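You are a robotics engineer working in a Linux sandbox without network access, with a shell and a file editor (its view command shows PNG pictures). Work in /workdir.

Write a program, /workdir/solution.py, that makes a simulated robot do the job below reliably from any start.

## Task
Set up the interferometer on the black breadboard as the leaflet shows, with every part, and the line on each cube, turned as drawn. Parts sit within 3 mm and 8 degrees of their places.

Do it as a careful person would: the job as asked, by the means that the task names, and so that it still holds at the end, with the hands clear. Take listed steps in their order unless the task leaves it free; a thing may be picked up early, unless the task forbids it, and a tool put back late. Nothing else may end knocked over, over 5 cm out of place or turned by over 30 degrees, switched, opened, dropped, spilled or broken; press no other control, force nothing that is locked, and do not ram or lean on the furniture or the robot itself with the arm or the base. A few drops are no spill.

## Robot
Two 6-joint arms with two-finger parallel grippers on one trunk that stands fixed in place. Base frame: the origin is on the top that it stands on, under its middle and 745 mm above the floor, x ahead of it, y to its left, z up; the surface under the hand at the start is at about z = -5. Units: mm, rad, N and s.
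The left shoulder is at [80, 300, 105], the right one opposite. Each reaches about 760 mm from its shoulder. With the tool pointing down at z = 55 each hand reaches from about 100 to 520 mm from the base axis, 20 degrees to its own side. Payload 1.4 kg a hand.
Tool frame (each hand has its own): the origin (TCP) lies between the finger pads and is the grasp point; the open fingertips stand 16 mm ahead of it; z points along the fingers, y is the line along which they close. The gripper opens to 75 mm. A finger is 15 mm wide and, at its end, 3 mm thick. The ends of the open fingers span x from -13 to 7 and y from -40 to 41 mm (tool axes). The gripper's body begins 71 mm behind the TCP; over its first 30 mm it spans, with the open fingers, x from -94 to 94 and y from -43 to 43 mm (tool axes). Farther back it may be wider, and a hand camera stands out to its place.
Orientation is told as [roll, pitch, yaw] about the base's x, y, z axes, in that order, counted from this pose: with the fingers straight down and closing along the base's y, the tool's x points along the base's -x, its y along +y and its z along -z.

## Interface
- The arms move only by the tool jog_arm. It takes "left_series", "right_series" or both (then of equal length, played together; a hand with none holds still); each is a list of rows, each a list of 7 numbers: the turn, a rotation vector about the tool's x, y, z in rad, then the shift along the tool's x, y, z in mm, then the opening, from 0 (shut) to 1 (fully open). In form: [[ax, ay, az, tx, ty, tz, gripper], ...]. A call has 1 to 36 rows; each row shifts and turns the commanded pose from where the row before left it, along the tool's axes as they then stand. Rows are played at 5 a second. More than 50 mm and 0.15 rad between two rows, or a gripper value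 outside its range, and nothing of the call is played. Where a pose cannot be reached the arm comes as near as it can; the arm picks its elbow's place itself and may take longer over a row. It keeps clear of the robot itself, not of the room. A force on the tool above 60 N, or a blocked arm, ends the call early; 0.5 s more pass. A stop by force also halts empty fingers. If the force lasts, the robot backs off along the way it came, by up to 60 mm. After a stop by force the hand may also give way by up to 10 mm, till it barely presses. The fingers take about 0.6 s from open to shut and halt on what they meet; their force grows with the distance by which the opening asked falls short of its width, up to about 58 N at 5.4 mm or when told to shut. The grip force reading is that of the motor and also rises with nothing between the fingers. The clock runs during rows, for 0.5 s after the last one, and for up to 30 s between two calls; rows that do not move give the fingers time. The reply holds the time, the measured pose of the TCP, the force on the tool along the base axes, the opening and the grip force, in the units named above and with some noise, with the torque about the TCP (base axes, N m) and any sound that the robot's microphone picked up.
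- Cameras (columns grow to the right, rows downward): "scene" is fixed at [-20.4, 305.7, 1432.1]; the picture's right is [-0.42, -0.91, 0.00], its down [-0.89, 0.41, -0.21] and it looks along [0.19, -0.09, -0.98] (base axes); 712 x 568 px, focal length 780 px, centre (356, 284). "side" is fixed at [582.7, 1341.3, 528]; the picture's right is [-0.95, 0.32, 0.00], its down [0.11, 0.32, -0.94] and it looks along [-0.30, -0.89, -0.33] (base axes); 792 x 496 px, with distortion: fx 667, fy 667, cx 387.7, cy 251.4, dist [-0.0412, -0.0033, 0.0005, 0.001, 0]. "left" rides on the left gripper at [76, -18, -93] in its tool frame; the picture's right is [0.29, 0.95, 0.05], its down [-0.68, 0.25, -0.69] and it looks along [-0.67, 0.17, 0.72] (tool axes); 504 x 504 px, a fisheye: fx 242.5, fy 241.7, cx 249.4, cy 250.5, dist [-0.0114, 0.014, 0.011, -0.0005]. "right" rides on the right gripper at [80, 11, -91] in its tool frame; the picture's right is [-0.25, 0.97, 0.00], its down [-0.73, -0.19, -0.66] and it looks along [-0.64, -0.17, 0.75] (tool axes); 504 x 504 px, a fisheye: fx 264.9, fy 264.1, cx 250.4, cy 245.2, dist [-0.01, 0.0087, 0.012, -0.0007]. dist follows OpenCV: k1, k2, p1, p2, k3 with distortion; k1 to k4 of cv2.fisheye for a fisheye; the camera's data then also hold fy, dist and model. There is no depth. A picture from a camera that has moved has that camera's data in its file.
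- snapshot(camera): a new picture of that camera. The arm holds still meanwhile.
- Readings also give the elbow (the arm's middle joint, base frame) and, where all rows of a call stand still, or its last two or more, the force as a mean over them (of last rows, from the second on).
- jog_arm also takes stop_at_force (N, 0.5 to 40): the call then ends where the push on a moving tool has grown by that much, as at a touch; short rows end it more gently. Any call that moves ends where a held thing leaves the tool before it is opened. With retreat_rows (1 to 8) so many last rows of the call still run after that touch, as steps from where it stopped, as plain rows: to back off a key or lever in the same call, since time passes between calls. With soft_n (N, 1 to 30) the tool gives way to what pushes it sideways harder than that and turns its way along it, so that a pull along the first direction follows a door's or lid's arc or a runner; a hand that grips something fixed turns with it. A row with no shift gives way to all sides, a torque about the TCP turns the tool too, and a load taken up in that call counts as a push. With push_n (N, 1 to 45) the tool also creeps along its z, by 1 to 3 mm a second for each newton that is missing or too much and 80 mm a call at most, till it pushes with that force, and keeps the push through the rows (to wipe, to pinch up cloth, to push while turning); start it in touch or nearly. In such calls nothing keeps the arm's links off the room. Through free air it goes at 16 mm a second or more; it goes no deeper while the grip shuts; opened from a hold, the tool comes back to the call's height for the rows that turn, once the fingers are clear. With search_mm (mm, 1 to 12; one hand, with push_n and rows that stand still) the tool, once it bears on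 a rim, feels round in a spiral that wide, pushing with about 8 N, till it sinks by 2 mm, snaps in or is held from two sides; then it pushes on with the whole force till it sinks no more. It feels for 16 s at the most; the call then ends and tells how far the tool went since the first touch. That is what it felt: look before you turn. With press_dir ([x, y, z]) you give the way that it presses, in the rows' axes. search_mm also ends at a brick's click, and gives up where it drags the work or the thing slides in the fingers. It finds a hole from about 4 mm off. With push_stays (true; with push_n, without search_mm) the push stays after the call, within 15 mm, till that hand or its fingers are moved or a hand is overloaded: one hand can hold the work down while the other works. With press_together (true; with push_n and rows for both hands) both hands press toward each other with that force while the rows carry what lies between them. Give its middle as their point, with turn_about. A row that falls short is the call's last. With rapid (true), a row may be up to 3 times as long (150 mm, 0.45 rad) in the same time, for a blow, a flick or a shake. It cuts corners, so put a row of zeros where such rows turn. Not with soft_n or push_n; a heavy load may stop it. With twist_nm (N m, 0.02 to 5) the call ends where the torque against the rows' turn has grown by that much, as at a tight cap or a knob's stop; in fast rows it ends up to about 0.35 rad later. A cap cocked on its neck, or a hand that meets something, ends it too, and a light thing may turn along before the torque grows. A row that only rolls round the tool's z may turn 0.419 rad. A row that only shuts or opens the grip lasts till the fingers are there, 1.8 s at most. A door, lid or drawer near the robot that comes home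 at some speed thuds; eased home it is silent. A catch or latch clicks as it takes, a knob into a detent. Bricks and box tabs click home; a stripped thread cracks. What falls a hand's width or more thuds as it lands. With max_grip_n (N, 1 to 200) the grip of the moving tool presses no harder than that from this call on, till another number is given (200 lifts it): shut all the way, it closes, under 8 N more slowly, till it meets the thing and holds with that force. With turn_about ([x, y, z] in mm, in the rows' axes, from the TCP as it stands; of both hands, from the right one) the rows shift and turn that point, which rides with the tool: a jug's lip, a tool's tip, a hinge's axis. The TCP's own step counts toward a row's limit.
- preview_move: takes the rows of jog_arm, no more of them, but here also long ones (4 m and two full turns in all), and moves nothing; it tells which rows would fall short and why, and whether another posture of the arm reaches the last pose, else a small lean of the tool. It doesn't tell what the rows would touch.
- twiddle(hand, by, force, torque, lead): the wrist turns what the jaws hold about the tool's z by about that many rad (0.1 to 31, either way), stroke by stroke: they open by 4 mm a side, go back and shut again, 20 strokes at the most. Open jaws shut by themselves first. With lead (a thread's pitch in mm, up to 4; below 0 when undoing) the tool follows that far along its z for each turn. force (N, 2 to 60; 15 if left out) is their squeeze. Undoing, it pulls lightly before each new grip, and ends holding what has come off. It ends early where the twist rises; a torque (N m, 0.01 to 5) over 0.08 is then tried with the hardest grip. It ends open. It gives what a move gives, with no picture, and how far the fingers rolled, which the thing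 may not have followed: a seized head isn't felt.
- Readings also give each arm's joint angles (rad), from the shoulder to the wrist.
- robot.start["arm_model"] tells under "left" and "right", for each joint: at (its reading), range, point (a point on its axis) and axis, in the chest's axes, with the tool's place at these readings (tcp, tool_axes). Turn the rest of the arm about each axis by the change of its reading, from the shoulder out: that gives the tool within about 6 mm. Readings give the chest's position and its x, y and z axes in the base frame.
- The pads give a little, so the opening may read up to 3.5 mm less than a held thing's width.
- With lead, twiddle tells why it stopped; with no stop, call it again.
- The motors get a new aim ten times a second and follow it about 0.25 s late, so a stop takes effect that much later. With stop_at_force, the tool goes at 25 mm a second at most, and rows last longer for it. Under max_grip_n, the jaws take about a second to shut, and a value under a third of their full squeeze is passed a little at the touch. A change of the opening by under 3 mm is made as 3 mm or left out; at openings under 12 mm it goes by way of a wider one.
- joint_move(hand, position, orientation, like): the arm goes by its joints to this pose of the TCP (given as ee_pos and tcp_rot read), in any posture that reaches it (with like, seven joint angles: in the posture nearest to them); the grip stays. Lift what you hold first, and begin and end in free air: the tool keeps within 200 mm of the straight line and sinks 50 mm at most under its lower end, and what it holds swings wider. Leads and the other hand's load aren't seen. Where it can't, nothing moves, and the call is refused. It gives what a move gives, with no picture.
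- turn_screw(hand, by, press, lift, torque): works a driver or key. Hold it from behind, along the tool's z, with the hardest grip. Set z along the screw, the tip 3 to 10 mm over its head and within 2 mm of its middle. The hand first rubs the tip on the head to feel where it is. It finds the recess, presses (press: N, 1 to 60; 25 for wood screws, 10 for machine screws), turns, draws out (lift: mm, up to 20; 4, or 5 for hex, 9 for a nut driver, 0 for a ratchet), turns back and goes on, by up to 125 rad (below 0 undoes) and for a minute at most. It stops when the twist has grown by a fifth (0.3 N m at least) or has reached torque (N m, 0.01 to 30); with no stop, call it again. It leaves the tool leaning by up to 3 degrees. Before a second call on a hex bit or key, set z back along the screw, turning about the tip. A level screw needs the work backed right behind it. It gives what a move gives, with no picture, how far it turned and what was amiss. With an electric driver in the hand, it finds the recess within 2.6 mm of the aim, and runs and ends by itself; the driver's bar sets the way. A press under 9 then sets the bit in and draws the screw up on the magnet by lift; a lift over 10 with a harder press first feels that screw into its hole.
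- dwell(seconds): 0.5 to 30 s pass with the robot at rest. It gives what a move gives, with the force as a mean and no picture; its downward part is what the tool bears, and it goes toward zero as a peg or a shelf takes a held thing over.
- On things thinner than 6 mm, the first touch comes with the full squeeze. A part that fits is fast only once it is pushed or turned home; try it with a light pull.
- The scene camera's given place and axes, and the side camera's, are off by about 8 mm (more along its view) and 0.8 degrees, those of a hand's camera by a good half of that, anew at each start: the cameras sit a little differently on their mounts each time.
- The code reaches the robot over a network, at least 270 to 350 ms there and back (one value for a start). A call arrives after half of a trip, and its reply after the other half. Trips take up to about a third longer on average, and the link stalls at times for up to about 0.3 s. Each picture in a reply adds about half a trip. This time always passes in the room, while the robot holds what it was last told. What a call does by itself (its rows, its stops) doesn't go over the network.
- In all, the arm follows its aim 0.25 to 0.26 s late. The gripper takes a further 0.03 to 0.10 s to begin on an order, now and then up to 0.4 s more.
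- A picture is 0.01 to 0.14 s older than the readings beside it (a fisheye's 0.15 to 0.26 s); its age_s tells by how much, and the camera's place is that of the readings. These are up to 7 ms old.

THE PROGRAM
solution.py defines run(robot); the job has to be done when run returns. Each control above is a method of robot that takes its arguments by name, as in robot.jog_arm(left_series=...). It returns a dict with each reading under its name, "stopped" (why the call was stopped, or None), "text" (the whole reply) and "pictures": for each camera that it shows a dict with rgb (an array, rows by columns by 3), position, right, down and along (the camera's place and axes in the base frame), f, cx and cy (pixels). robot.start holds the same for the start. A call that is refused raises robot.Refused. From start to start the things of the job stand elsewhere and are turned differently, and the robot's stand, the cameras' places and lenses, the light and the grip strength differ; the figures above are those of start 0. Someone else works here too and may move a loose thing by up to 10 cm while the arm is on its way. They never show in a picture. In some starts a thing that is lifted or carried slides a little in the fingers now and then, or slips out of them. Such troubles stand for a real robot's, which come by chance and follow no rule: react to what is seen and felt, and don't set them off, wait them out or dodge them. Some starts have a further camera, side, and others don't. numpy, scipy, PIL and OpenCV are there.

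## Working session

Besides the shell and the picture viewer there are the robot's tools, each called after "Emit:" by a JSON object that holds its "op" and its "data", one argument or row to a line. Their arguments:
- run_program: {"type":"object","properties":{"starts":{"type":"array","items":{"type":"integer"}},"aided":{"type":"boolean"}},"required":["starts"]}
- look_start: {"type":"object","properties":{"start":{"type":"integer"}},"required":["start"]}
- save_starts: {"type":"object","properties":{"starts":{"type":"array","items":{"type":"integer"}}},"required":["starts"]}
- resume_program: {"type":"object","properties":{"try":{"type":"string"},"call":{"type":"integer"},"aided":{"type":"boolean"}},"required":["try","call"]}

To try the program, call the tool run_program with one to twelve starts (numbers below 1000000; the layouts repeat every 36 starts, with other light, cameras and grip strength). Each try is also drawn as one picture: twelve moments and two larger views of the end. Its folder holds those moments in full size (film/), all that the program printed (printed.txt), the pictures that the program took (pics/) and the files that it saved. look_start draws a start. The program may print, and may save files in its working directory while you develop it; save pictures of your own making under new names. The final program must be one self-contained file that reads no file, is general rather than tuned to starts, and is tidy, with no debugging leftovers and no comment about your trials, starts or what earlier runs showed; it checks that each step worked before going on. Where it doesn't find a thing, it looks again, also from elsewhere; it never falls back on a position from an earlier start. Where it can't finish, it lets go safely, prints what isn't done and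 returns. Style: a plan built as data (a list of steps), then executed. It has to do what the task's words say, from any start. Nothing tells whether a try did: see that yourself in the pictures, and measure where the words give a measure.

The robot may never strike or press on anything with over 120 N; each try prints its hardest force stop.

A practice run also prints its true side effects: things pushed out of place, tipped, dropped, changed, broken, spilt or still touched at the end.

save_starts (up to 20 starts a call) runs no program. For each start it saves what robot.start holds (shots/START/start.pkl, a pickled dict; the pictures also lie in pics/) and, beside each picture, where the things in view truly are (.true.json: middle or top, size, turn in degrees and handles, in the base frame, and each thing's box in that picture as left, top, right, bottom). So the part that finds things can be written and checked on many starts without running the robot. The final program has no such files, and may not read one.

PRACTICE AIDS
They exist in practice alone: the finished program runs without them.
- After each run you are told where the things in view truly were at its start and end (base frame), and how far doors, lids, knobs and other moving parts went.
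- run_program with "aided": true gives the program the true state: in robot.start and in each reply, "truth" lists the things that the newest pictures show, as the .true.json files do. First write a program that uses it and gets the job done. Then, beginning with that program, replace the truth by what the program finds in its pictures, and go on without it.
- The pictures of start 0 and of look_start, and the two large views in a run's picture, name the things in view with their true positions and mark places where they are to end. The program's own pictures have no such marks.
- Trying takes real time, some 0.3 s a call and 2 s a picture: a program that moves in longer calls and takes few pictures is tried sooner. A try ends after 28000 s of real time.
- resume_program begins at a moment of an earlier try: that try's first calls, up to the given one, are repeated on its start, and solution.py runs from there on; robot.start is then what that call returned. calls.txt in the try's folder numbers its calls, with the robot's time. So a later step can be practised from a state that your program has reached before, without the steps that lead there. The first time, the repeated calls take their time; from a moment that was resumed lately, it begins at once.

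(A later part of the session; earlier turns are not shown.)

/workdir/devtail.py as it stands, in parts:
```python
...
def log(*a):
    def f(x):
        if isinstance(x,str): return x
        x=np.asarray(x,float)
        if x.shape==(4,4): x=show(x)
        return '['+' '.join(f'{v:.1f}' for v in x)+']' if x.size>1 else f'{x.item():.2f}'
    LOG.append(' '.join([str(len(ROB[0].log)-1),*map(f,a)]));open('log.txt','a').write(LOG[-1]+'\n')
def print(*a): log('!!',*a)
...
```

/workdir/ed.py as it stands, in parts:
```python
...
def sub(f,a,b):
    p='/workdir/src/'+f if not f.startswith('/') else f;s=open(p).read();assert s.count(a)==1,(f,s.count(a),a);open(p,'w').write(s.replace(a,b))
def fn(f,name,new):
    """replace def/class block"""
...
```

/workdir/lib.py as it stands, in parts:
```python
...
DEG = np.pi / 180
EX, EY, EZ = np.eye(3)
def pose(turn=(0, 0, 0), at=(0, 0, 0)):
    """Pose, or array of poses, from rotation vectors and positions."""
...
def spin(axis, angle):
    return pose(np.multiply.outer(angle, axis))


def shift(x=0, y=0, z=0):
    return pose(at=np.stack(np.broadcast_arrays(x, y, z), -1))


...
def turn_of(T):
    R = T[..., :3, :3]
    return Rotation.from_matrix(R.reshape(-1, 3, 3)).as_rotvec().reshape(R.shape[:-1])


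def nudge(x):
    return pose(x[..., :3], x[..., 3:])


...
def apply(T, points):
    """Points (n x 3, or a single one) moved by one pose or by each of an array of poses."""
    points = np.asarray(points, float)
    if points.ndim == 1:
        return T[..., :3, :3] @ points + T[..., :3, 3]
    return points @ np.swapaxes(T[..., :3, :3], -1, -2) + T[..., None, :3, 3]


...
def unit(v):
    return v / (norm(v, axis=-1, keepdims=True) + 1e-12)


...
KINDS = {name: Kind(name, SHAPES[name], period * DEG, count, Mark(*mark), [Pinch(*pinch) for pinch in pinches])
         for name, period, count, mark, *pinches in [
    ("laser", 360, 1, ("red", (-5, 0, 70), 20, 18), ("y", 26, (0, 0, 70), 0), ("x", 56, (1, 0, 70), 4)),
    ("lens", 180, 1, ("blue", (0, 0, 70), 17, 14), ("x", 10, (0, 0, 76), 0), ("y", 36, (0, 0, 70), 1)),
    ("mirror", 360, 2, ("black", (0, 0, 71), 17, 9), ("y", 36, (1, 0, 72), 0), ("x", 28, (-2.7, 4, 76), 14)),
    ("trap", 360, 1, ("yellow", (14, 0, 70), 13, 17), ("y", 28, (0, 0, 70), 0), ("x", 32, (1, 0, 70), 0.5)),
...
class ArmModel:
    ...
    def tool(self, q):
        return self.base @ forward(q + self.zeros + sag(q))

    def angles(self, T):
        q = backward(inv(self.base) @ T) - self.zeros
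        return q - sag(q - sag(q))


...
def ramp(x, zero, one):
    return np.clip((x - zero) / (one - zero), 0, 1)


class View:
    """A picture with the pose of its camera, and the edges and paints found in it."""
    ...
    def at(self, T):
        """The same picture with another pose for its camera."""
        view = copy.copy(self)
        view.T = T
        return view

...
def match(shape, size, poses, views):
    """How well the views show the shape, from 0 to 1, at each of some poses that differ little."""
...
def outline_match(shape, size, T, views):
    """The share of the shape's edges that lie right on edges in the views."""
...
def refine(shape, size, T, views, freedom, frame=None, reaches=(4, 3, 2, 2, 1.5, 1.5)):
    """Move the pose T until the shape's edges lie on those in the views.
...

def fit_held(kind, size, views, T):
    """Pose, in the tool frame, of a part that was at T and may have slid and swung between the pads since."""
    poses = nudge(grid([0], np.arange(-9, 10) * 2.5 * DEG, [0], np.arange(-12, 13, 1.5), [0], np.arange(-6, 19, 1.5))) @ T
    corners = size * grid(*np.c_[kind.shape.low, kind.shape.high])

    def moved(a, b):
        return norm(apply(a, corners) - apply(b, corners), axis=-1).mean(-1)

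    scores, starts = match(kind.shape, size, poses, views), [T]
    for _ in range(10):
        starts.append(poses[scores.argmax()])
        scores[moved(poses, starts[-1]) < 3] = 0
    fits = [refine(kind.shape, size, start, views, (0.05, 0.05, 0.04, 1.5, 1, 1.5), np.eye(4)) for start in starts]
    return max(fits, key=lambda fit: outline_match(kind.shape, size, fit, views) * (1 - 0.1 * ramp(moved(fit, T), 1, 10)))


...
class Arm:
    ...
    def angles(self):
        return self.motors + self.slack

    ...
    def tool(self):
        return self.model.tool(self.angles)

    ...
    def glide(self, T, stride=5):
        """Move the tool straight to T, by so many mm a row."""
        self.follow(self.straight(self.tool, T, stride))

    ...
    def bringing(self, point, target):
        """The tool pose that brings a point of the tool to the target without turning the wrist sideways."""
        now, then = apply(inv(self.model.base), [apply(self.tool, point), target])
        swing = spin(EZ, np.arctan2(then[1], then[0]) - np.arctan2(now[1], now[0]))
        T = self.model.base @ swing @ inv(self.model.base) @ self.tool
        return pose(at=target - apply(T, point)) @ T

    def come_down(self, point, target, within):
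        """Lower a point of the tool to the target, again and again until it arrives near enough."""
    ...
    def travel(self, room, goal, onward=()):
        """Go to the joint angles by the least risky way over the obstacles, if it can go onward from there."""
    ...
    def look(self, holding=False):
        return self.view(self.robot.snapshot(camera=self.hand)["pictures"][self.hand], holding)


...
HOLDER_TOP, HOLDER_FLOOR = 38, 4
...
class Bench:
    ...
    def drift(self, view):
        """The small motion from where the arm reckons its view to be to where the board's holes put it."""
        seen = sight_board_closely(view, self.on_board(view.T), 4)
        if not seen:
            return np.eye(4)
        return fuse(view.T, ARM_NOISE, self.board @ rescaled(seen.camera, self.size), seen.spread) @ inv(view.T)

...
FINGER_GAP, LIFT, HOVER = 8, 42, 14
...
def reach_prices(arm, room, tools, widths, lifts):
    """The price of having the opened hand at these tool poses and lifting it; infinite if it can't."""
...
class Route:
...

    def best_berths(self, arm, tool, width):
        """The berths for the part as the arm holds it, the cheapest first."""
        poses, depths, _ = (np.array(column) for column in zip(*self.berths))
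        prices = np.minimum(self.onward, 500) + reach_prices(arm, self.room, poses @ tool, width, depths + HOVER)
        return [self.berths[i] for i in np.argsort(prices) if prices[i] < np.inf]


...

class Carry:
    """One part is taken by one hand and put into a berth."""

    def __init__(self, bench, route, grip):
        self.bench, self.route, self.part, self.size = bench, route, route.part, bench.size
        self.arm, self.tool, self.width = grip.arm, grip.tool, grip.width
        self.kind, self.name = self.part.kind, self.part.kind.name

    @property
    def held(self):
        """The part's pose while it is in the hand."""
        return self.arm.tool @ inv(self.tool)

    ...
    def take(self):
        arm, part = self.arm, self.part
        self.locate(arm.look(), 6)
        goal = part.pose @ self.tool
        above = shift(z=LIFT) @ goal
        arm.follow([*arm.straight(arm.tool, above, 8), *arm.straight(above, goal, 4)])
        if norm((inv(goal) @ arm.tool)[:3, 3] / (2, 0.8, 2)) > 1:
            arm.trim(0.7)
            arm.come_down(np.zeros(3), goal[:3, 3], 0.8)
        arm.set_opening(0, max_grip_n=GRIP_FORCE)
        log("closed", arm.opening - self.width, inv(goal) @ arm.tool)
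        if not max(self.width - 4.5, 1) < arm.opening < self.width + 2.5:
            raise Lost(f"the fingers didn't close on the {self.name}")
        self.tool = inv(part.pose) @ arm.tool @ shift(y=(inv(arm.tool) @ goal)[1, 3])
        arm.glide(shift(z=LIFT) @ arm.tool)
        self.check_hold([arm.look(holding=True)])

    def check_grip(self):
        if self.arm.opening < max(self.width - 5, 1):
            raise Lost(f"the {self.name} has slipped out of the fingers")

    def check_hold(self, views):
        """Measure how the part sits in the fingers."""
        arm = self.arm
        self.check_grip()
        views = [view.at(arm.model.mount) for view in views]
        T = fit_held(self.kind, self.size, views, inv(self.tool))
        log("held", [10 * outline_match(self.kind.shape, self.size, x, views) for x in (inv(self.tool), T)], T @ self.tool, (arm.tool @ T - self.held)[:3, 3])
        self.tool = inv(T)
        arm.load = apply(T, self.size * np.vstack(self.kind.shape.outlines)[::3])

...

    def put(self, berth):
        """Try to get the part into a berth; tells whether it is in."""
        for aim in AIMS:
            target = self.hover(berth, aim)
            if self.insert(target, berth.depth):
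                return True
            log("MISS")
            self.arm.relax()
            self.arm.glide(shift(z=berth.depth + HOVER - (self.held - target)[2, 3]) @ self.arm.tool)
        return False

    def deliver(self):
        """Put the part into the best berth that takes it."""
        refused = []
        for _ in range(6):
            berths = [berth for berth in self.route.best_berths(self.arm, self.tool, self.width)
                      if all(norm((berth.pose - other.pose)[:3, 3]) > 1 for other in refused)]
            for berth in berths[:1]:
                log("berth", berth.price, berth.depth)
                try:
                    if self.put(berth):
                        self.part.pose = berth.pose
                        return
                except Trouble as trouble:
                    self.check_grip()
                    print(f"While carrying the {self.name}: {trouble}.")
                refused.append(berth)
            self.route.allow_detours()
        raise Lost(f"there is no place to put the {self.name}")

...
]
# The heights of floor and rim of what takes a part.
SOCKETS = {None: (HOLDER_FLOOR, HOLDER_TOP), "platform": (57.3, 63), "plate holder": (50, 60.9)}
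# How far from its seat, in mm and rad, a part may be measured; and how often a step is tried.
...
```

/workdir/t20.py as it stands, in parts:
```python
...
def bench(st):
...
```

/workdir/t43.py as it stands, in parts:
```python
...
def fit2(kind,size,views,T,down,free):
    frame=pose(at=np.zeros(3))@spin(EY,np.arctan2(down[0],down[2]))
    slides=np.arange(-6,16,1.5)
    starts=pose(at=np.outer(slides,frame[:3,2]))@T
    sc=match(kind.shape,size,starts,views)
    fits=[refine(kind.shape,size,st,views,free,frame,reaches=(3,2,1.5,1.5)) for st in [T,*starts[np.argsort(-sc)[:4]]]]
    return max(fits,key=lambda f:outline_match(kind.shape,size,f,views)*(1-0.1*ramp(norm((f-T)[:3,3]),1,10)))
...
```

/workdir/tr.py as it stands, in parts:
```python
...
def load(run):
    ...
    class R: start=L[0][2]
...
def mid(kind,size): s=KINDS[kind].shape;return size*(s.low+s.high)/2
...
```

```bash
cd /workdir; cat > t46.py <<'E'
from t43 import *
def one(a):
    K=KINDS[a['name']];s=a['s'];V=[View(p,T@a['mount']) for p,T in zip(a['pics'],a['tools'])];H=[v.at(a['mount']) for v in V]
    down=-a['tools'][0][2,:3]
    f=(.01,0,.01,1.5,.4,1.5)
    res={'P':a['prior'],'lift':fit2(K,s,H[:1],a['prior'],down,f),'hover':fit2(K,s,H[1:2],a['prior'],down,f),'hover4':fit2(K,s,H[1:],a['prior'],down,f)}
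    fr=spin(EY,np.arctan2(down[0],down[2]))[:3,:3]
    m=mid(a['name'],s)
    return {k:np.r_[(apply(T,m)-a['tru'])@fr,outline_match(K.shape,s,T,H[1:2])] for k,T in res.items()},res
if __name__=='__main__':
    A=[a for a in A if a['tru'] is not None]
    with Pool(2) as p: R=p.map(one,A)
    pickle.dump((A,R),open('b/held16s.pkl','wb'))
    np.set_printoptions(precision=1)
    for name in KINDS:
        print(name)
        for k in R[0][0]:
            X=np.array([r[0][k] for a,r in zip(A,R) if a['name']==name]);print('  ',k.ljust(7),' '.join(f'{v:4.1f}' for v in X[:,0]),f'| z {np.median(X[:,2]):.1f} m {np.median(X[:,3]):.2f}')
E
OMP_NUM_THREADS=1 python t46.py
```

```text
laser
   P        0.4  0.8  0.3  0.5  0.2 | z -0.4 m 0.41
   lift    -1.2 -0.4 -1.0 -0.6 -0.4 | z 0.1 m 0.45
   hover   -1.3 -0.3 -0.0 -0.2 -0.5 | z 0.4 m 0.47
   hover4  -1.5  1.3 -0.5 -0.4 -0.2 | z 0.0 m 0.47
lens
   P        0.3 -0.1  1.8 | z -0.6 m 0.37
   lift    -0.8 -0.0  1.5 | z -1.1 m 0.41
   hover   -0.5  0.0  1.1 | z -0.1 m 0.43
   hover4   0.0  0.0  1.2 | z -0.3 m 0.43
mirror
   P       -0.5 -0.3  0.0  1.2  1.3  0.7  0.6  1.1 -1.0  0.5  0.3 | z -0.1 m 0.41
   lift    -0.8 -0.0  0.9  0.3  0.1  0.5  0.3  1.5 -1.0  0.3 -0.0 | z -0.1 m 0.46
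   hover   -0.4  0.0 -0.5  0.7  0.5  0.5  1.2  0.9 -0.2  0.7  0.0 | z -0.2 m 0.49
   hover4   0.3  0.4 -0.3  0.6  0.4  0.6  0.9  0.8 -0.2  1.0  0.4 | z -0.4 m 0.49
trap
   P        0.1 -0.5  0.7 -0.3  1.2  0.3 | z -0.8 m 0.48
   lift    -0.4 -1.6  0.9  0.5 -0.2  0.5 | z -0.2 m 0.58
   hover   -0.1 -1.1  0.6 -0.6  0.2  0.6 | z -0.2 m 0.60
   hover4  -0.3 -1.6  0.6 -0.6 -0.1  0.3 | z -0.1 m 0.60
platform
   P        0.3  1.0  1.6  1.0  1.8  0.6 -0.4  0.7 | z -0.5 m 0.43
   lift     0.2  0.5  1.5  1.0  0.1  0.1 -1.5  0.0 | z -0.2 m 0.52
   hover    0.4  0.1  1.9  1.1  0.2  1.0 -1.4  0.1 | z 0.5 m 0.54
   hover4   0.4  0.4  1.3  1.3  0.0  0.9 -0.8  0.1 | z 0.3 m 0.54
plate holder
   P       -0.1  0.4 -0.7  1.4  2.0 -2.2 -3.3 -0.3 -0.2  0.1 | z -0.2 m 0.33
   lift    -1.5 -0.6 -1.4 -0.1  1.5 -1.9 -1.5 -1.0  1.1  0.9 | z 0.4 m 0.47
   hover   -0.7 -0.6 -1.3  0.2  1.7 -1.5 -1.5 -0.4  1.3  0.8 | z 0.1 m 0.48
   hover4  -2.8 -1.4 -1.3 -0.6  1.4 -1.7 -1.3 -1.8  2.2  1.0 | z 0.5 m 0.47
screen
   P        0.3  1.7  1.1 -0.7 -0.1 | z -0.4 m 0.39
   lift    -0.1  2.3 -1.0 -0.3 -1.1 | z -0.3 m 0.47
   hover   -0.7  2.3 -0.4 -0.9 -1.2 | z 0.3 m 0.51
   hover4  -0.2  3.4 -0.6 -0.4 -0.4 | z 0.1 m 0.51
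cube
   P        0.2  2.1  0.4  0.5  2.6  0.2  0.9 -0.7  0.2 -0.1  0.9 -0.5  0.4  0.4 -0.7 -0.5 -2.2  0.4 -0.4 | z -0.0 m 0.39
   lift     1.5  1.1  0.5  0.6  1.4  0.3  0.8  0.4  0.2  0.8  0.6 -0.0  0.1  0.3  0.1  0.6 -0.4  0.8  1.1 | z -0.3 m 0.56
   hover    0.6  1.6  0.3  0.2  1.5  0.2  0.6  0.3 -0.1  0.8  0.6 -0.1  0.1 -0.2 -0.4  1.1 -0.5  0.3  0.2 | z -0.2 m 0.56
   hover4   1.6  1.7  0.6  1.0  1.4  0.5  0.6  0.1  0.0  0.6  0.4  0.0  0.1  0.0 -0.2  1.8  0.1  0.3  0.2 | z -0.3 m 0.58
plate
   P        0.9 -2.5  1.7  1.4 -6.5  1.5  1.3  2.2  1.8  1.0  1.0  0.7  0.9 | z -1.1 m 0.42
   lift    -0.2 -1.0  1.4  0.2 -4.1  0.4  0.2  1.0  0.8  0.8  0.3 -0.2  0.5 | z -0.3 m 0.46
   hover    0.8  0.6  2.5  1.2 -6.1  1.5  1.0  2.0  1.6  1.2  0.9  1.6  1.9 | z -0.7 m 0.49
   hover4   0.8  1.3  2.5  1.0 -3.5  1.6  0.9  1.8  1.2  1.7  1.3  1.4  1.5 | z -1.0 m 0.50
```

```bash
cd /workdir; cat src/g_room.py; cat src/c_kinematics_hand.py; cat > t47.py <<'E'
import pickle,sys,numpy as np
L=pickle.load(open(f'runs/{sys.argv[1]}/log.pkl','rb'));names=sys.argv[2].split(',');lo,hi=int(sys.argv[3]),int(sys.argv[4])
seen=[]
for i,(n,k,r) in enumerate(L[:hi]):
    for t in r.get('truth',[]):
        if any(x in t['name'] for x in names):
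            c=np.r_[t['centre'],t['tilt']/3]
            if all(m!=t['name'] or np.linalg.norm(c-p)>6 for m,p in seen):
                seen.append((t['name'],c))
                if i>=lo: print(i,n,t['name'],t['centre'],t['yaw'],t['tilt'],r.get('t'))
E
python t47.py 016_start0 platform 0 345
```

```text
# ---------------------------------------------------------------- obstacles

CELL, MAP_CORNER = 2.5, np.array([-300.0, -1100.0])
CELLS = np.float32(on_plane(np.stack(np.meshgrid(np.arange(480), np.arange(920)), -1) * CELL + MAP_CORNER))
PART_HEIGHT, CLUTTER_HEIGHT, HIGH_CLUTTER_HEIGHT, BULKY_HEIGHT = 108, 30, 55, 145
LEAFLET_DEPTH, LEAFLET_SLOPE = 200, 1.42
# The camera mast and the arms' feet: x, y, radius and height.
ROBOT_PILLARS = [(0, 0, 55, 48), (0, 0, 32, 110), (0, 0, 25, 900), (60, 300, 48, 150), (60, -300, 48, 150)]


def to_cells(points):
    return (points[..., :2] - MAP_CORNER) / CELL


def disc(radius):
    return cv2.getStructuringElement(cv2.MORPH_ELLIPSE, (2 * int(round(radius / CELL)) + 1,) * 2)


def raise_to(heights, outline, height):
    """Raise the cells under the outline's convex hull to at least this height."""
    corners = cv2.convexHull(np.int32(to_cells(outline).round().clip(0, np.array(heights.shape[::-1]) - 1)))
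    x, y, w, h = cv2.boundingRect(corners)
    patch = cv2.fillConvexPoly(np.zeros((h, w), np.float32), corners - (x, y), float(height))
    np.maximum(heights[y:y + h, x:x + w], patch, out=heights[y:y + h, x:x + w])


def leaflet_heights(mask):
    """The leaflets, as ramps that rise from the straight near edges of wide patches in the mask."""
    heights = np.zeros(mask.shape, np.float32)
    wide = cv2.morphologyEx(np.uint8(mask), cv2.MORPH_OPEN, disc(50))
    near_edge = np.uint8(wide > np.roll(wide, 2, axis=1))
    segments = cv2.HoughLinesP(near_edge, 1, 0.25 * DEG, 40, minLineLength=100 / CELL, maxLineGap=60 / CELL)
    for ends in [] if segments is None else segments.reshape(-1, 2, 2) * CELL + MAP_CORNER:
        x, y = ends[1] - ends[0]
        edge = upright(on_plane(ends.mean(0)), wrap(np.arctan2(-x, y), np.pi))
        if abs(yaw_of(edge)) < 35 * DEG:
            length = np.hypot(x, y) / 2
            left, right = (length + sample(np.float32(mask), to_cells(apply(edge, grid(
                [10], side * (length + np.arange(70)), [0])))).sum() for side in (1, -1))
            depth, along, _ = np.moveaxis(apply(inv(edge), CELLS), -1, 0)
            inside = (depth < LEAFLET_DEPTH) & (along > -right) & (along < left)
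            heights = np.maximum(heights, inside * LEAFLET_SLOPE * depth)
    return heights


def backdrop(views, board, size, table):
    """Heights of whatever covers the table in overhead views: from the sure to the worst case."""
    pixels = [view.project(CELLS + EZ * table) for view in views]
    seen = np.any([sample(view.valid, at) > 0.5 for view, at in zip(views, pixels)], 0)
    covered = np.all([sample(view.bare_table, at) < 0.5 for view, at in zip(views, pixels)], 0)
    on_board = apply(inv(board), CELLS)[..., :2] / size
    covered &= np.any(np.abs(on_board) > np.add(BOARD_HALF, 8), -1)
    sure = leaflet_heights(covered & seen & (on_board[..., 1] > 130))
    sure[np.all(np.abs(on_board) < BOARD_HALF, -1)] = BOARD_THICK * size
    for x, y, radius, height in ROBOT_PILLARS:
        sure[norm(CELLS - np.float32([x, y, 0]), axis=-1) < radius] = height
    bulky = cv2.morphologyEx(np.uint8(covered), cv2.MORPH_OPEN, disc(21)) & (np.abs(on_board[..., 0]) > 440)
    likely = np.maximum(sure, CLUTTER_HEIGHT * covered)
    worst = np.max([sure, HIGH_CLUTTER_HEIGHT * covered, BULKY_HEIGHT * bulky], 0)
    return [np.float32(heights) for heights in (sure, likely, worst, worst)]


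class Room:
    """Height maps of the obstacles, widened by growing margins."""

    MARGINS = (2.5, 5, 10, 22)
    PRICES = (1000, 4, 1, 0.25)
    BLOCKED = 1000

    def __init__(self, table, backdrop, outlines=()):
        self.table = table
        things = np.zeros(CELLS.shape[:2], np.float32)
        for outline in outlines:
            raise_to(things, outline, outline[:, 2].max() - table)
        widened = [cv2.dilate(np.maximum(heights, things), disc(margin))
                   for heights, margin in zip(backdrop, self.MARGINS)]
        self.maps = np.dstack([heights + np.float32(0.6 * margin) * (heights > 0)
                               for heights, margin in zip(widened, self.MARGINS)])

    def risk(self, points, over_table=2.5):
        """The price of nearness for each set of points; BLOCKED or more if they would touch."""
        heights = np.maximum(sample(self.maps, to_cells(points), cv2.INTER_NEAREST), over_table)
        return np.sqrt(np.sum(points[..., 2:] - self.table < heights, -2)) @ self.PRICES


# Sections through a finger, in the tool frame: z, lowest and highest x, thickness.
FINGER = np.array([(15.5, -4, 7, 3), (0, -18, 9.5, 7), (-20, -38, 12.5, 12), (-32, -56, 14, 17),
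                   (-52, -100, 17, 25), (-68, -100, 18, 25)])
FULL_OPENING = 75.5


def hand_hulls(opening):
    """Corners of convex pieces that together cover the fingers and the gripper's body."""
    hulls = [grid((-94, 13), (-45, 45), (-85, -66)), grid((-75, -13), (-31, 31), (-150, -85))]
    for side in (-1, 1):
        sections = [grid((back, front), side * (opening / 2 + np.array([0, thick])), [z])
                    for z, back, front, thick in FINGER]
        hulls += [np.vstack(pair) for pair in zip(sections, sections[1:])]
    return hulls


def hand_points(opening, mount):
    """Points that outline the fingers, the gripper's body and the camera on its mount."""
    points = [grid(np.linspace(-94, 13, 7), np.linspace(-45, 45, 6), [-67]),
              apply(mount, grid((-22, 0, 22), (-22, 0, 22), (-34, -12, 10))),
              np.linspace((13, 0, -100), mount[:3, 3], 5)]
    for z in (15.5, 10, 5, 0, -6, -13, -20, -25, -30, -35, -39, -44, -48, -52):
        back, front, thick = (np.interp(-z, -FINGER[:, 0], column) for column in FINGER.T[1:])
        outer = opening / 2 + thick
        points += [grid((back, front), (-outer, outer), [z]), grid([back], (-opening / 2, opening / 2), [z])]
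    return np.vstack(points)


def forearm_points(q):
    """Points under the forearm and the wrist's motor, in the frame of the arm's foot."""
    wrist = forward(q * [1, 1, 1, 1, 0, 0])
    forearm = forward(q * [1, 1, 1, 0, 0, 0])
    return np.concatenate([apply(wrist, grid((-142, -110), (-30, 30), (-134, -195))),
                           apply(forearm, grid([5], (-45, 45), (-240, -320, -400)))], -2)


0 start cube platform [497.0, -151.0, 26.0] 132.0 0 0.0
0 start cube platform [284.0, -136.0, 26.0] -161.0 0 0.0
157 jog_arm cube platform [607.0, -170.0, 15.0] 178.0 89 308.5
158 snapshot cube platform [613.0, -177.0, 8.0] 128.0 77 None
281 jog_arm cube platform [282.0, -137.0, 66.0] -161.0 1 585.7
284 jog_arm cube platform [249.0, 203.0, 88.0] 175.0 1 591.1
286 jog_arm cube platform [238.0, 206.0, 84.0] 175.0 1 593.5
289 jog_arm cube platform [322.0, 17.0, 84.0] 145.0 2 598.5
291 jog_arm cube platform [311.0, 27.0, 85.0] 146.0 2 601.0
293 jog_arm cube platform [331.0, 24.0, 87.0] 145.0 2 603.4
295 jog_arm cube platform [318.0, 11.0, 85.0] 145.0 2 605.9
298 jog_arm cube platform [323.0, 16.0, 76.0] 145.0 1 611.0
302 jog_arm cube platform [322.0, 17.0, 67.0] 145.0 1 620.4
303 jog_arm cube platform [322.0, 18.0, 42.0] 145.0 1 624.4
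324 jog_arm cube platform [251.0, 221.0, 88.0] 175.0 1 671.2
326 jog_arm cube platform [264.0, 205.0, 87.0] 175.0 2 673.8
330 jog_arm cube platform [253.0, 204.0, 83.0] 175.0 2 679.4
331 jog_arm cube platform [253.0, 203.0, 75.0] 175.0 2 681.6
333 jog_arm cube platform [254.0, 203.0, 68.0] 175.0 2 686.6
334 jog_arm cube platform [253.0, 203.0, 42.0] 175.0 2 690.6
```

```bash
cd /workdir; cat > t48.py <<'E'
from tr import *
import sys
np.set_printoptions(precision=0)
L,D,arms,tools=load(sys.argv[1]);lo,hi=int(sys.argv[2]),int(sys.argv[3])
for i in range(lo,hi):
    n,k,r=L[i]
    print(i,n,list(k.values()) if n=='snapshot' else list(k),r.get('t'),r.get('stopped'),[(t['centre'],t['tilt']) for t in r.get('truth',[]) if sys.argv[4] in t['name']],[l for l in r.get('text','').split('\n') if 'sound' in l or 'thud' in l])
    if n=='jog_arm' and len(sys.argv)>5 and i==int(sys.argv[5]):
        h=list(k)[0][:-7];T=tools[h][i-1]
        for row in k[h+'_series']:
            T=T@nudge(np.array(row[:6]));print('   ',T[:3,3],T[:3,2]*100,round(row[6],2))
E
python t48.py 016_start0 146 160 platform 157; ls runs/016_start0 runs/016_start0/film
```

```text
146 jog_arm ['left_series'] 253.3 None [([497.0, -151.0, 26.0], 0), ([284.0, -136.0, 26.0], 0)] []
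147 snapshot ['left'] None None [([497.0, -151.0, 26.0], 0), ([284.0, -136.0, 26.0], 0)] []
148 preview_move ['left_series'] None None [([497.0, -151.0, 26.0], 0), ([284.0, -136.0, 26.0], 0)] []
149 jog_arm ['left_series'] 261.6 None [([497.0, -151.0, 26.0], 0), ([284.0, -136.0, 26.0], 0)] []
150 snapshot ['left'] None None [([497.0, -151.0, 26.0], 0), ([284.0, -136.0, 26.0], 0)] []
151 preview_move ['left_series'] None None [([497.0, -151.0, 26.0], 0), ([284.0, -136.0, 26.0], 0)] []
152 preview_move ['left_series'] None None [([497.0, -151.0, 26.0], 0), ([284.0, -136.0, 26.0], 0)] []
153 preview_move ['left_series'] None None [([497.0, -151.0, 26.0], 0), ([284.0, -136.0, 26.0], 0)] []
154 preview_move ['left_series'] None None [([497.0, -151.0, 26.0], 0), ([284.0, -136.0, 26.0], 0)] []
155 jog_arm ['left_series'] 302.4 None [([497.0, -151.0, 26.0], 0), ([284.0, -136.0, 26.0], 0)] []
156 preview_move ['right_series'] None None [([497.0, -151.0, 26.0], 0), ([284.0, -136.0, 26.0], 0)] []
157 jog_arm ['right_series'] 308.5 None [([607.0, -170.0, 15.0], 89), ([284.0, -136.0, 26.0], 0)] []
    [  44. -583.  309.] [ -3. -66. -75.] 0.66
    [  68. -592.  306.] [  0. -64. -76.] 0.66
    [ 107. -600.  300.] [  5. -62. -78.] 0.66
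    [ 145. -604.  295.] [  9. -59. -80.] 0.66
    [ 184. -602.  288.] [ 12. -56. -82.] 0.66
    [ 222. -596.  281.] [ 15. -54. -83.] 0.66
    [ 260. -586.  274.] [ 17. -51. -84.] 0.66
    [ 295. -571.  266.] [ 19. -49. -85.] 0.66
    [ 329. -553.  258.] [ 20. -47. -86.] 0.66
    [ 360. -531.  250.] [ 21. -45. -87.] 0.66
    [ 389. -506.  241.] [ 22. -44. -87.] 0.66
    [ 415. -478.  232.] [ 23. -43. -88.] 0.66
    [ 438. -448.  223.] [ 24. -42. -88.] 0.66
    [ 458. -415.  213.] [ 24. -41. -88.] 0.66
    [ 475. -381.  204.] [ 25. -40. -88.] 0.66
    [ 488. -345.  193.] [ 26. -40. -88.] 0.66
    [ 497. -309.  183.] [ 27. -39. -88.] 0.66
    [ 504. -271.  173.] [ 29. -39. -87.] 0.66
    [ 506. -234.  162.] [ 30. -39. -87.] 0.66
    [ 505. -196.  151.] [ 32. -39. -87.] 0.66
    [ 501. -159.  140.] [ 33. -38. -86.] 0.66
    [ 501. -150.  127.] [ 36. -37. -86.] 0.66
    [ 500. -150.  114.] [ 36. -37. -86.] 0.66
    [ 500. -150.  114.] [ 36. -37. -86.] 0.66
158 snapshot ['right'] None None [([613.0, -177.0, 8.0], 77), ([284.0, -136.0, 26.0], 0)] []
159 jog_arm ['right_series'] 310.6 None [([613.0, -177.0, 8.0], 77), ([284.0, -136.0, 26.0], 0)] []
runs/016_start0:
calls.txt
dump.pkl
film
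film.png
log.pkl
log.txt
pics
printed.txt
solution.py

runs/016_start0/film:
00_0s.png
01_66s.png
02_189s.png
03_407s.png
04_713s.png
05_1097s.png
06_1504s.png
07_2289s.png
08_2537s.png
09_2965s.png
10_3644s.png
11_3947s.png
```

```bash
cd /workdir; cp -r src src_016; cp lib.py lib016.py; python - <<'E'
from ed import *
fn('g_search.py','fit_held','''def fit_held(kind, size, view, T, downs, leeway):
    """Pose, in the tool frame, of a part that was at T and may since have slid along one of the downward directions."""
    fits = []
    for frame in spin(EY, np.unique(np.round(downs, 1))):
        starts = pose(at=np.outer(np.arange(-6, 16, 1.5), frame[:3, 2])) @ T
        starts = [T, *starts[np.argsort(-match(kind.shape, size, starts, [view]))[:5]]]
        fits += [refine(kind.shape, size, start, [view], (*leeway * np.array([0.01, 0, 0.01, 1, 0.4]), 1.5), frame,
                        (3, 2, 1.5, 1.5)) for start in starts]
    return max(fits, key=lambda fit: outline_match(kind.shape, size, fit, [view]) * (1 - 0.12 * ramp(norm(fit - T), 1, 6)))
''')
sub('k_carry.py','''        self.arm, self.tool, self.width = grip.arm, grip.tool, grip.width
''','''        self.grip, self.arm, self.tool, self.width = grip, grip.arm, grip.tool, grip.width
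''')
sub('k_carry.py','''        arm.glide(shift(z=LIFT) @ arm.tool)
        self.check_hold([arm.look(holding=True)])
''','''        self.down = down_of(arm.tool)
        arm.glide(shift(z=LIFT) @ arm.tool)
        self.check_hold(1)
''')
s=open('/workdir/src/k_carry.py').read()
a=s.index('    def check_hold(self');b=s.index('    def put(self')
s=s[:a]+'''    def check_hold(self, leeway):
        """Measure how the part sits in the fingers; returns the view."""
        arm = self.arm
        self.check_grip()
        view, down = arm.look(holding=True), down_of(arm.tool)
        downs = np.linspace(down, self.down, 1 + int(abs(down - self.down) / 0.3))
        T = fit_held(self.kind, self.size, view.at(arm.model.mount), inv(self.tool), downs, leeway)
        log("held", [10 * outline_match(self.kind.shape, self.size, x, [view.at(arm.model.mount)]) for x in (inv(self.tool), T)], T @ self.tool, (arm.tool @ T - self.held)[:3, 3])
        self.tool, self.down = inv(T), down
        arm.load = apply(T, self.size * np.vstack(self.kind.shape.outlines)[::3])
        return view

    def hover(self, berth, aim):
        """Bring the part over the berth and measure it there; returns the target as the arm reckons it."""
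        arm, over = self.arm, shift(z=berth.depth + HOVER) @ berth.pose
        if norm((self.held - over)[:3, 3]) > 15 or norm(turn_of(inv(self.held) @ over)) > 0.2:
            arm.travel(self.route.room, arm.model.angles(over @ self.tool), [arm.model.angles(berth.pose @ self.tool)])
        view = self.check_hold(0.1)
        away = unit((over - view.T)[:3, 3] * (1, 1, 0))
        return pose(at=aim @ np.array([away, np.cross(EZ, away)])) @ inv(self.bench.drift(view)) @ berth.pose

    def insert(self, target, rim):
        """Lower the part's foot past the rim to the target; tells whether it went all the way."""
        arm, foot, place = self.arm, inv(self.tool)[:3, 3], target[:3, 3].copy()
        arm.glide(shift(z=rim + 11) @ target @ self.tool)
        arm.come_down(foot, place + (rim + 2.5) * EZ, 0.45 if rim else 3)
        log("over", (self.held - target)[:3, 3] - rim * EZ, turn_of(self.held @ inv(target)) / DEG)
        for height in np.unique(np.maximum([rim - 7, rim - 15, -3], -3))[::-1]:
            arm.glide(arm.bringing(foot, place + height * EZ), 2)
            offset = self.held[:3, 3] - place
            log("lower", height, offset)
            if offset[2] > max(height + 4.5, 0.38 * rim) or norm(offset[:2]) > 5:
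                return not rim
            place[:2] += offset[:2]
        return True

'''+s[b:]
s=s.replace('self.route.best_berths(self.arm, self.tool, self.width)','self.route.best_berths(self.grip, self.tool)')
s=s.replace('''class Carry:
    """One part''','''def down_of(tool):
    """The turn about the tool's y from its z to the way that things slide between its fingers."""
    return np.arctan2(-tool[2, 0], -tool[2, 2])


class Carry:
    """One part''')
s=s.replace('''self.part.kind, self.part.kind.name
''','''self.part.kind, self.part.kind.name
        self.down = down_of(self.part.pose @ self.tool)
''').replace('''        self.down = down_of(arm.tool)
        arm.glide''','''        arm.glide''')
open('/workdir/src/k_carry.py','w').write(s)
sub('g_search.py','spin(EY, np.unique(np.round(downs, 1)))','spin(EY, downs)')
sub('j_route.py','''    def best_berths(self, arm, tool, width):
        """The berths for the part as the arm holds it, the cheapest first."""
        poses, depths, _ = (np.array(column) for column in zip(*self.berths))
        prices = np.minimum(self.onward, 500) + reach_prices(arm, self.room, poses @ tool, width, depths + HOVER)
''','''    def best_berths(self, grip, tool):
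        """The berths for the part, the cheapest first, when a grip has come out with the tool at this pose."""
        poses, depths, _ = (np.array(column) for column in zip(*self.berths))
        prices = np.minimum(self.onward, 500) + np.minimum(*[
            reach_prices(grip.arm, self.room, poses @ T, grip.width, depths + HOVER) for T in (grip.tool, tool)])
''')
sub('l_plan.py','''# The heights of floor and rim of what takes a part.
SOCKETS = {None: (HOLDER_FLOOR, HOLDER_TOP), "platform": (57.3, 63), "plate holder": (50, 60.9)}''','''# The heights over the board of floor and rim of what takes a part.
SOCKETS = {None: (HOLDER_FLOOR, HOLDER_TOP), "platform": (61.3, 67), "plate holder": (54, 64.9)}''')
E
./build.sh devtail.py; python -c "import solution"
```

```text
(no output)
```

Emit:
{"op": "run_program", "data": {
  "starts": [21,2,4,5,6,9],
  "aided": true
}}

```text
start 21: the program did not end by itself; ended at 290 s after 157 calls; force stops 0; side effects: none; picture: runs/017_start21/film.png
truly, at the start (base frame, mm): diode laser middle [248.0, 342.0, 39.0], turned 98.0 degrees; expander lens middle [149.0, 202.0, 40.0], turned -62.0 degrees; cube platform middle [304.0, -170.0, 28.0], turned 112.0 degrees; cube platform middle [72.0, 101.0, 28.0], turned 155.0 degrees; steering mirror middle [334.0, -285.0, 40.0], turned 179.0 degrees; steering mirror middle [273.0, -257.0, 40.0], turned -160.0 degrees; phase plate holder middle [229.0, 536.0, 27.0], turned 145.0 degrees; fringe screen middle [264.0, 428.0, 47.0], turned 100.0 degrees; beam trap middle [382.0, 93.0, 39.0], turned -117.0 degrees; beam splitter cube middle [86.0, -15.0, 11.0], turned -178.0 degrees; beam splitter cube middle [354.0, -177.0, 11.0], turned -172.0 degrees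; phase plate middle [391.0, 253.0, 25.0], turned 177.0 degrees; objective cell middle [417.0, -304.0, 8.0], turned -96.0 degrees; phase plate stand middle [391.0, 253.0, 6.0], turned -3.0 degrees; target cell middle [342.0, -368.0, 8.0], turned -78.0 degrees; cage rod middle [333.0, -440.0, 63.0], turned -95.0 degrees
truly, at the end (base frame, mm): diode laser middle [248.0, 342.0, 39.0], turned 98.0 degrees; cube platform middle [304.0, -170.0, 28.0], turned 112.0 degrees; cube platform middle [72.0, 101.0, 28.0], turned 155.0 degrees; steering mirror middle [334.0, -285.0, 40.0], turned 179.0 degrees; steering mirror middle [273.0, -257.0, 40.0], turned -160.0 degrees; phase plate holder middle [229.0, 536.0, 27.0], turned 145.0 degrees; fringe screen middle [264.0, 428.0, 47.0], turned 100.0 degrees; beam trap middle [382.0, 93.0, 39.0], turned -117.0 degrees; beam splitter cube middle [86.0, -15.0, 11.0], turned -178.0 degrees; beam splitter cube middle [354.0, -177.0, 11.0], turned -172.0 degrees; phase plate middle [391.0, 253.0, 25.0], turned 177.0 degrees; lamp puck middle [261.0, -345.0, 15.0], turned -126.0 degrees; post stand middle [315.0, -67.0, 12.0], turned -71.0 degrees; target cell middle [342.0, -368.0, 8.0], turned -78.0 degrees; objective cell middle [417.0, -304.0, 8.0], turned -96.0 degrees; cage rod middle [247.0, -434.0, 63.0], turned -95.0 degrees

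start 2: the program ran to its end; ended at 308 s after 165 calls; force stops 0; side effects: none; picture: runs/017_start2/film.png
truly, at the start (base frame, mm): diode laser middle [303.0, 365.0, 30.0], turned -5.0 degrees; expander lens middle [134.0, -418.0, 32.0], turned -156.0 degrees; cube platform middle [466.0, -313.0, 20.0], turned 110.0 degrees; cube platform middle [495.0, -399.0, 20.0], turned 84.0 degrees; steering mirror middle [441.0, 30.0, 32.0], turned -106.0 degrees; steering mirror middle [177.0, -175.0, 32.0], turned -96.0 degrees; phase plate holder middle [102.0, 157.0, 19.0], turned 174.0 degrees; fringe screen middle [361.0, 176.0, 38.0], turned -133.0 degrees; beam trap middle [187.0, -5.0, 30.0], turned -164.0 degrees; beam splitter cube middle [369.0, -342.0, 3.0], turned -134.0 degrees; beam splitter cube middle [131.0, -97.0, 3.0], turned 56.0 degrees; phase plate middle [373.0, -233.0, 17.0], turned 88.0 degrees; phase plate stand middle [373.0, -233.0, -2.0], turned -94.0 degrees; post stand middle [361.0, 176.0, 4.0], turned -95.0 degrees; post stand middle [230.0, -255.0, 4.0], turned -115.0 degrees; objective cell middle [424.0, -472.0, 0.0], turned -137.0 degrees
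truly, at the end (base frame, mm): diode laser middle [303.0, 365.0, 30.0], turned -5.0 degrees; expander lens middle [134.0, -418.0, 32.0], turned -156.0 degrees; cube platform middle [466.0, -313.0, 20.0], turned 110.0 degrees; cube platform middle [495.0, -399.0, 20.0], turned 84.0 degrees; steering mirror middle [441.0, 30.0, 32.0], turned -106.0 degrees; steering mirror middle [177.0, -175.0, 32.0], turned -96.0 degrees; phase plate holder middle [102.0, 157.0, 19.0], turned 174.0 degrees; fringe screen middle [361.0, 176.0, 38.0], turned -133.0 degrees; beam trap middle [166.0, -32.0, 1.0], turned -127.0 degrees; beam splitter cube middle [369.0, -342.0, 3.0], turned -134.0 degrees; beam splitter cube middle [131.0, -97.0, 3.0], turned 56.0 degrees; phase plate middle [373.0, -233.0, 17.0], turned 88.0 degrees; post stand middle [361.0, 176.0, 4.0], turned -95.0 degrees; post stand middle [230.0, -255.0, 4.0], turned -115.0 degrees; phase plate stand middle [373.0, -233.0, -2.0], turned -94.0 degrees; cage rod middle [276.0, -616.0, 57.0], turned -92.0 degrees
165 !! Traceback (most recent call last):
  File "solution.py", line 1908, in run
    try: _run(robot)
         ~~~~^^^^^^^
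  File "solution.py", line 1863, in run
    job.work()
    ~~~~~~~~^^
  File 165 cpu 143.95 MB 759.53

start 4: the program ran to its end; ended at 296 s after 164 calls; force stops 0; side effects: none; picture: runs/017_start4/film.png
truly, at the start (base frame, mm): diode laser middle [455.0, -151.0, 35.0], turned 58.0 degrees; expander lens middle [363.0, -264.0, 37.0], turned 62.0 degrees; cube platform middle [500.0, 348.0, 24.0], turned 125.0 degrees; cube platform middle [450.0, 247.0, 24.0], turned 53.0 degrees; steering mirror middle [216.0, 47.0, 37.0], turned -119.0 degrees; steering mirror middle [493.0, 463.0, 37.0], turned -100.0 degrees; phase plate holder middle [437.0, 59.0, 23.0], turned 145.0 degrees; fringe screen middle [275.0, 416.0, 44.0], turned -135.0 degrees; beam trap middle [572.0, -243.0, 35.0], turned -150.0 degrees; beam splitter cube middle [366.0, -163.0, 5.0], turned 158.0 degrees; beam splitter cube middle [162.0, -150.0, 5.0], turned -83.0 degrees; phase plate middle [514.0, 190.0, 21.0], turned -55.0 degrees; objective cell middle [426.0, -267.0, 2.0], turned -132.0 degrees; cage rod middle [400.0, -409.0, 55.0], turned -100.0 degrees; cage rod middle [359.0, -402.0, 55.0], turned -100.0 degrees; cage rod middle [441.0, -416.0, 55.0], turned -100.0 degrees
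truly, at the end (base frame, mm): diode laser middle [455.0, -151.0, 35.0], turned 58.0 degrees; expander lens middle [363.0, -264.0, 37.0], turned 62.0 degrees; cube platform middle [500.0, 348.0, 24.0], turned 125.0 degrees; cube platform middle [450.0, 247.0, 24.0], turned 53.0 degrees; steering mirror middle [216.0, 47.0, 37.0], turned -119.0 degrees; steering mirror middle [493.0, 463.0, 37.0], turned -100.0 degrees; phase plate holder middle [533.0, 83.0, 0.0], turned 40.0 degrees; fringe screen middle [275.0, 416.0, 44.0], turned -135.0 degrees; beam trap middle [572.0, -243.0, 35.0], turned -150.0 degrees; beam splitter cube middle [366.0, -163.0, 5.0], turned 158.0 degrees; beam splitter cube middle [162.0, -150.0, 5.0], turned -83.0 degrees; phase plate middle [514.0, 190.0, 21.0], turned -55.0 degrees; post stand middle [351.0, -64.0, 7.0], turned -92.0 degrees; phase plate stand middle [514.0, 190.0, 1.0], turned 125.0 degrees; leaflet middle [669.0, 141.0, 124.0], turned -91.0 degrees; cage plate middle [180.0, -686.0, -2.0], turned -133.0 degrees
164 !! Traceback (most recent call last):
  File "solution.py", line 1908, in run
    try: _run(robot)
         ~~~~^^^^^^^
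  File "solution.py", line 1863, in run
    job.work()
    ~~~~~~~~^^
  File 164 cpu 122.16 MB 744.86

start 5: the program ran to its end; ended at 291 s after 152 calls; force stops 0; side effects: none; picture: runs/017_start5/film.png
truly, at the start (base frame, mm): diode laser middle [505.0, 30.0, 39.0], turned 46.0 degrees; expander lens middle [97.0, -131.0, 40.0], turned -55.0 degrees; cube platform middle [493.0, 358.0, 28.0], turned -67.0 degrees; cube platform middle [484.0, -380.0, 28.0], turned -73.0 degrees; steering mirror middle [332.0, 262.0, 40.0], turned 150.0 degrees; steering mirror middle [228.0, -396.0, 40.0], turned 120.0 degrees; phase plate holder middle [148.0, 135.0, 27.0], turned 8.0 degrees; fringe screen middle [379.0, 191.0, 46.0], turned 48.0 degrees; beam trap middle [94.0, 115.0, 38.0], turned 26.0 degrees; beam splitter cube middle [191.0, -143.0, 11.0], turned -175.0 degrees; beam splitter cube middle [478.0, -120.0, 11.0], turned 141.0 degrees; phase plate middle [537.0, -290.0, 25.0], turned 79.0 degrees; post stand middle [330.0, -285.0, 12.0], turned -129.0 degrees; post stand middle [379.0, 191.0, 12.0], turned -97.0 degrees; phase plate stand middle [537.0, -290.0, 7.0], turned -101.0 degrees; target cell middle [330.0, -488.0, 8.0], turned -82.0 degrees
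truly, at the end (base frame, mm): diode laser middle [505.0, 30.0, 39.0], turned 46.0 degrees; expander lens middle [97.0, -131.0, 40.0], turned -55.0 degrees; cube platform middle [489.0, 357.0, 28.0], turned -67.0 degrees; cube platform middle [484.0, -380.0, 28.0], turned -73.0 degrees; steering mirror middle [332.0, 262.0, 40.0], turned 150.0 degrees; steering mirror middle [228.0, -396.0, 40.0], turned 120.0 degrees; phase plate holder middle [148.0, 135.0, 27.0], turned 8.0 degrees; fringe screen middle [379.0, 191.0, 46.0], turned 48.0 degrees; beam trap middle [94.0, 115.0, 38.0], turned 26.0 degrees; beam splitter cube middle [191.0, -143.0, 11.0], turned -175.0 degrees; beam splitter cube middle [478.0, -120.0, 11.0], turned 141.0 degrees; phase plate middle [537.0, -290.0, 25.0], turned 79.0 degrees; post stand middle [379.0, 191.0, 12.0], turned -97.0 degrees; lamp puck middle [195.0, -559.0, 14.0], turned -37.0 degrees; cage rod middle [262.0, -615.0, 65.0], turned -116.0 degrees; cage rod middle [301.0, -634.0, 65.0], turned -116.0 degrees
152 !! Traceback (most recent call last):
  File "solution.py", line 1908, in run
    try: _run(robot)
         ~~~~^^^^^^^
  File "solution.py", line 1863, in run
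    job.work()
    ~~~~~~~~^^
  File 152 cpu 111.49 MB 711.23

start 6: the program ran to its end; ended at 303 s after 164 calls; force stops 0; side effects: wj cage leaflet was pushed out of place; picture: runs/017_start6/film.png
truly, at the start (base frame, mm): diode laser middle [207.0, 20.0, 35.0], turned 30.0 degrees; expander lens middle [169.0, 347.0, 36.0], turned 43.0 degrees; cube platform middle [477.0, 114.0, 24.0], turned 167.0 degrees; cube platform middle [474.0, -17.0, 24.0], turned 24.0 degrees; steering mirror middle [584.0, 410.0, 36.0], turned 78.0 degrees; steering mirror middle [150.0, 116.0, 36.0], turned -104.0 degrees; phase plate holder middle [355.0, 567.0, 23.0], turned -55.0 degrees; fringe screen middle [403.0, 447.0, 43.0], turned 153.0 degrees; beam trap middle [421.0, 383.0, 34.0], turned 100.0 degrees; beam splitter cube middle [522.0, -116.0, 6.0], turned -11.0 degrees; beam splitter cube middle [140.0, -116.0, 6.0], turned 44.0 degrees; phase plate middle [291.0, -174.0, 21.0], turned 69.0 degrees; objective cell middle [415.0, -303.0, 3.0], turned -40.0 degrees; target cell middle [312.0, -332.0, 3.0], turned -85.0 degrees; cage rod middle [331.0, -428.0, 60.0], turned -103.0 degrees; cage rod middle [288.0, -417.0, 60.0], turned -103.0 degrees
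truly, at the end (base frame, mm): diode laser middle [207.0, 20.0, 35.0], turned 30.0 degrees; expander lens middle [169.0, 347.0, 36.0], turned 43.0 degrees; cube platform middle [480.0, 133.0, 7.0], turned -120.0 degrees; cube platform middle [474.0, -17.0, 24.0], turned 24.0 degrees; steering mirror middle [584.0, 410.0, 36.0], turned 78.0 degrees; steering mirror middle [150.0, 116.0, 36.0], turned -104.0 degrees; phase plate holder middle [355.0, 567.0, 23.0], turned -55.0 degrees; fringe screen middle [403.0, 447.0, 43.0], turned 153.0 degrees; beam trap middle [421.0, 383.0, 34.0], turned 100.0 degrees; beam splitter cube middle [522.0, -116.0, 6.0], turned -11.0 degrees; beam splitter cube middle [140.0, -116.0, 6.0], turned 44.0 degrees; phase plate middle [291.0, -174.0, 21.0], turned 69.0 degrees; leaflet middle [652.0, 140.0, 133.0], turned -98.0 degrees; post stand middle [344.0, -32.0, 8.0], turned 101.0 degrees; cage plate middle [171.0, -681.0, 0.0], turned -91.0 degrees; cage rod middle [204.0, -397.0, 60.0], turned -103.0 degrees
164 !! Traceback (most recent call last):
  File "solution.py", line 1908, in run
    try: _run(robot)
         ~~~~^^^^^^^
  File "solution.py", line 1863, in run
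    job.work()
    ~~~~~~~~^^
  File 164 cpu 115.80 MB 734.07

start 9: the program ran to its end; ended at 295 s after 166 calls; force stops 0; side effects: none; picture: runs/017_start9/film.png
truly, at the start (base frame, mm): diode laser middle [398.0, 211.0, 31.0], turned -102.0 degrees; expander lens middle [418.0, 6.0, 33.0], turned 62.0 degrees; cube platform middle [347.0, -139.0, 21.0], turned -72.0 degrees; cube platform middle [591.0, -215.0, 21.0], turned 68.0 degrees; steering mirror middle [144.0, 16.0, 33.0], turned 32.0 degrees; steering mirror middle [371.0, 377.0, 33.0], turned -25.0 degrees; phase plate holder middle [177.0, 201.0, 20.0], turned 1.0 degrees; fringe screen middle [288.0, 294.0, 39.0], turned -136.0 degrees; beam trap middle [114.0, -108.0, 31.0], turned -94.0 degrees; beam splitter cube middle [382.0, -357.0, 3.0], turned 107.0 degrees; beam splitter cube middle [461.0, -103.0, 3.0], turned 123.0 degrees; phase plate middle [313.0, -291.0, 18.0], turned 99.0 degrees; phase plate stand middle [313.0, -291.0, -1.0], turned -81.0 degrees; post stand middle [288.0, 294.0, 5.0], turned -83.0 degrees; post stand middle [329.0, -206.0, 5.0], turned -86.0 degrees; target cell middle [343.0, -408.0, 0.0], turned -84.0 degrees
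truly, at the end (base frame, mm): diode laser middle [398.0, 211.0, 31.0], turned -102.0 degrees; expander lens middle [418.0, 6.0, 33.0], turned 62.0 degrees; cube platform middle [357.0, -158.0, 3.0], turned 11.0 degrees; cube platform middle [591.0, -215.0, 21.0], turned 68.0 degrees; steering mirror middle [144.0, 16.0, 33.0], turned 32.0 degrees; steering mirror middle [371.0, 377.0, 33.0], turned -25.0 degrees; phase plate holder middle [177.0, 201.0, 20.0], turned 1.0 degrees; fringe screen middle [288.0, 294.0, 39.0], turned -136.0 degrees; beam trap middle [114.0, -108.0, 31.0], turned -94.0 degrees; beam splitter cube middle [382.0, -357.0, 3.0], turned 107.0 degrees; beam splitter cube middle [461.0, -103.0, 3.0], turned 123.0 degrees; phase plate middle [313.0, -291.0, 18.0], turned 99.0 degrees; post stand middle [329.0, -206.0, 5.0], turned -86.0 degrees; phase plate stand middle [313.0, -291.0, -1.0], turned -81.0 degrees; target cell middle [343.0, -408.0, 0.0], turned -84.0 degrees; leaflet middle [611.0, 32.0, 115.0], turned -78.0 degrees
166 !! Traceback (most recent call last):
  File "solution.py", line 1908, in run
    try: _run(robot)
         ~~~~^^^^^^^
  File "solution.py", line 1863, in run
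    job.work()
    ~~~~~~~~^^
  File 166 cpu 134.10 MB 746.94
```

```bash
cd /workdir; cat runs/017_start21/printed.txt | tail -5; tail -3 runs/017_start21/log.txt; tail -4 runs/017_start2/log.txt; tail -3 runs/017_start21/calls.txt; python t47.py 017_start6 leaflet 0 200; grep -E "==|look|closed" runs/017_start6/log.txt; free -m; cat /sys/fs/cgroup/memory.max /sys/fs/cgroup/memory.events 2>/dev/null
```

```text
                                                                                                                                           ^^^^^
TypeError: 'View' object is not iterable

165 cpu 143.95 MB 759.53
155 285.2 s preview_move
156 288.9 s jog_arm
157 289.4 s snapshot
8 jog_arm leaflet [652.0, 140.0, 133.0] -98.0 0 21.3
107 jog_arm leaflet [580.0, -571.0, 133.0] -92.0 0 169.9
151 == platform left 4.57 33.17 -18.00 55.93 [476.7 114.9 -2.2]
154 look 0.45 [0.0 0.0 0.7 -0.9 -0.1 -0.2]
159 closed -0.67 [0.4 -0.2 -0.3 -0.4 -0.7 -0.0]
               total        used        free      shared  buff/cache   available
Mem:            3983         404        3380          13         423        3579
Swap:              0           0           0tail: cannot open 'runs/017_start21/log.txt' for reading: No such file or directory
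```

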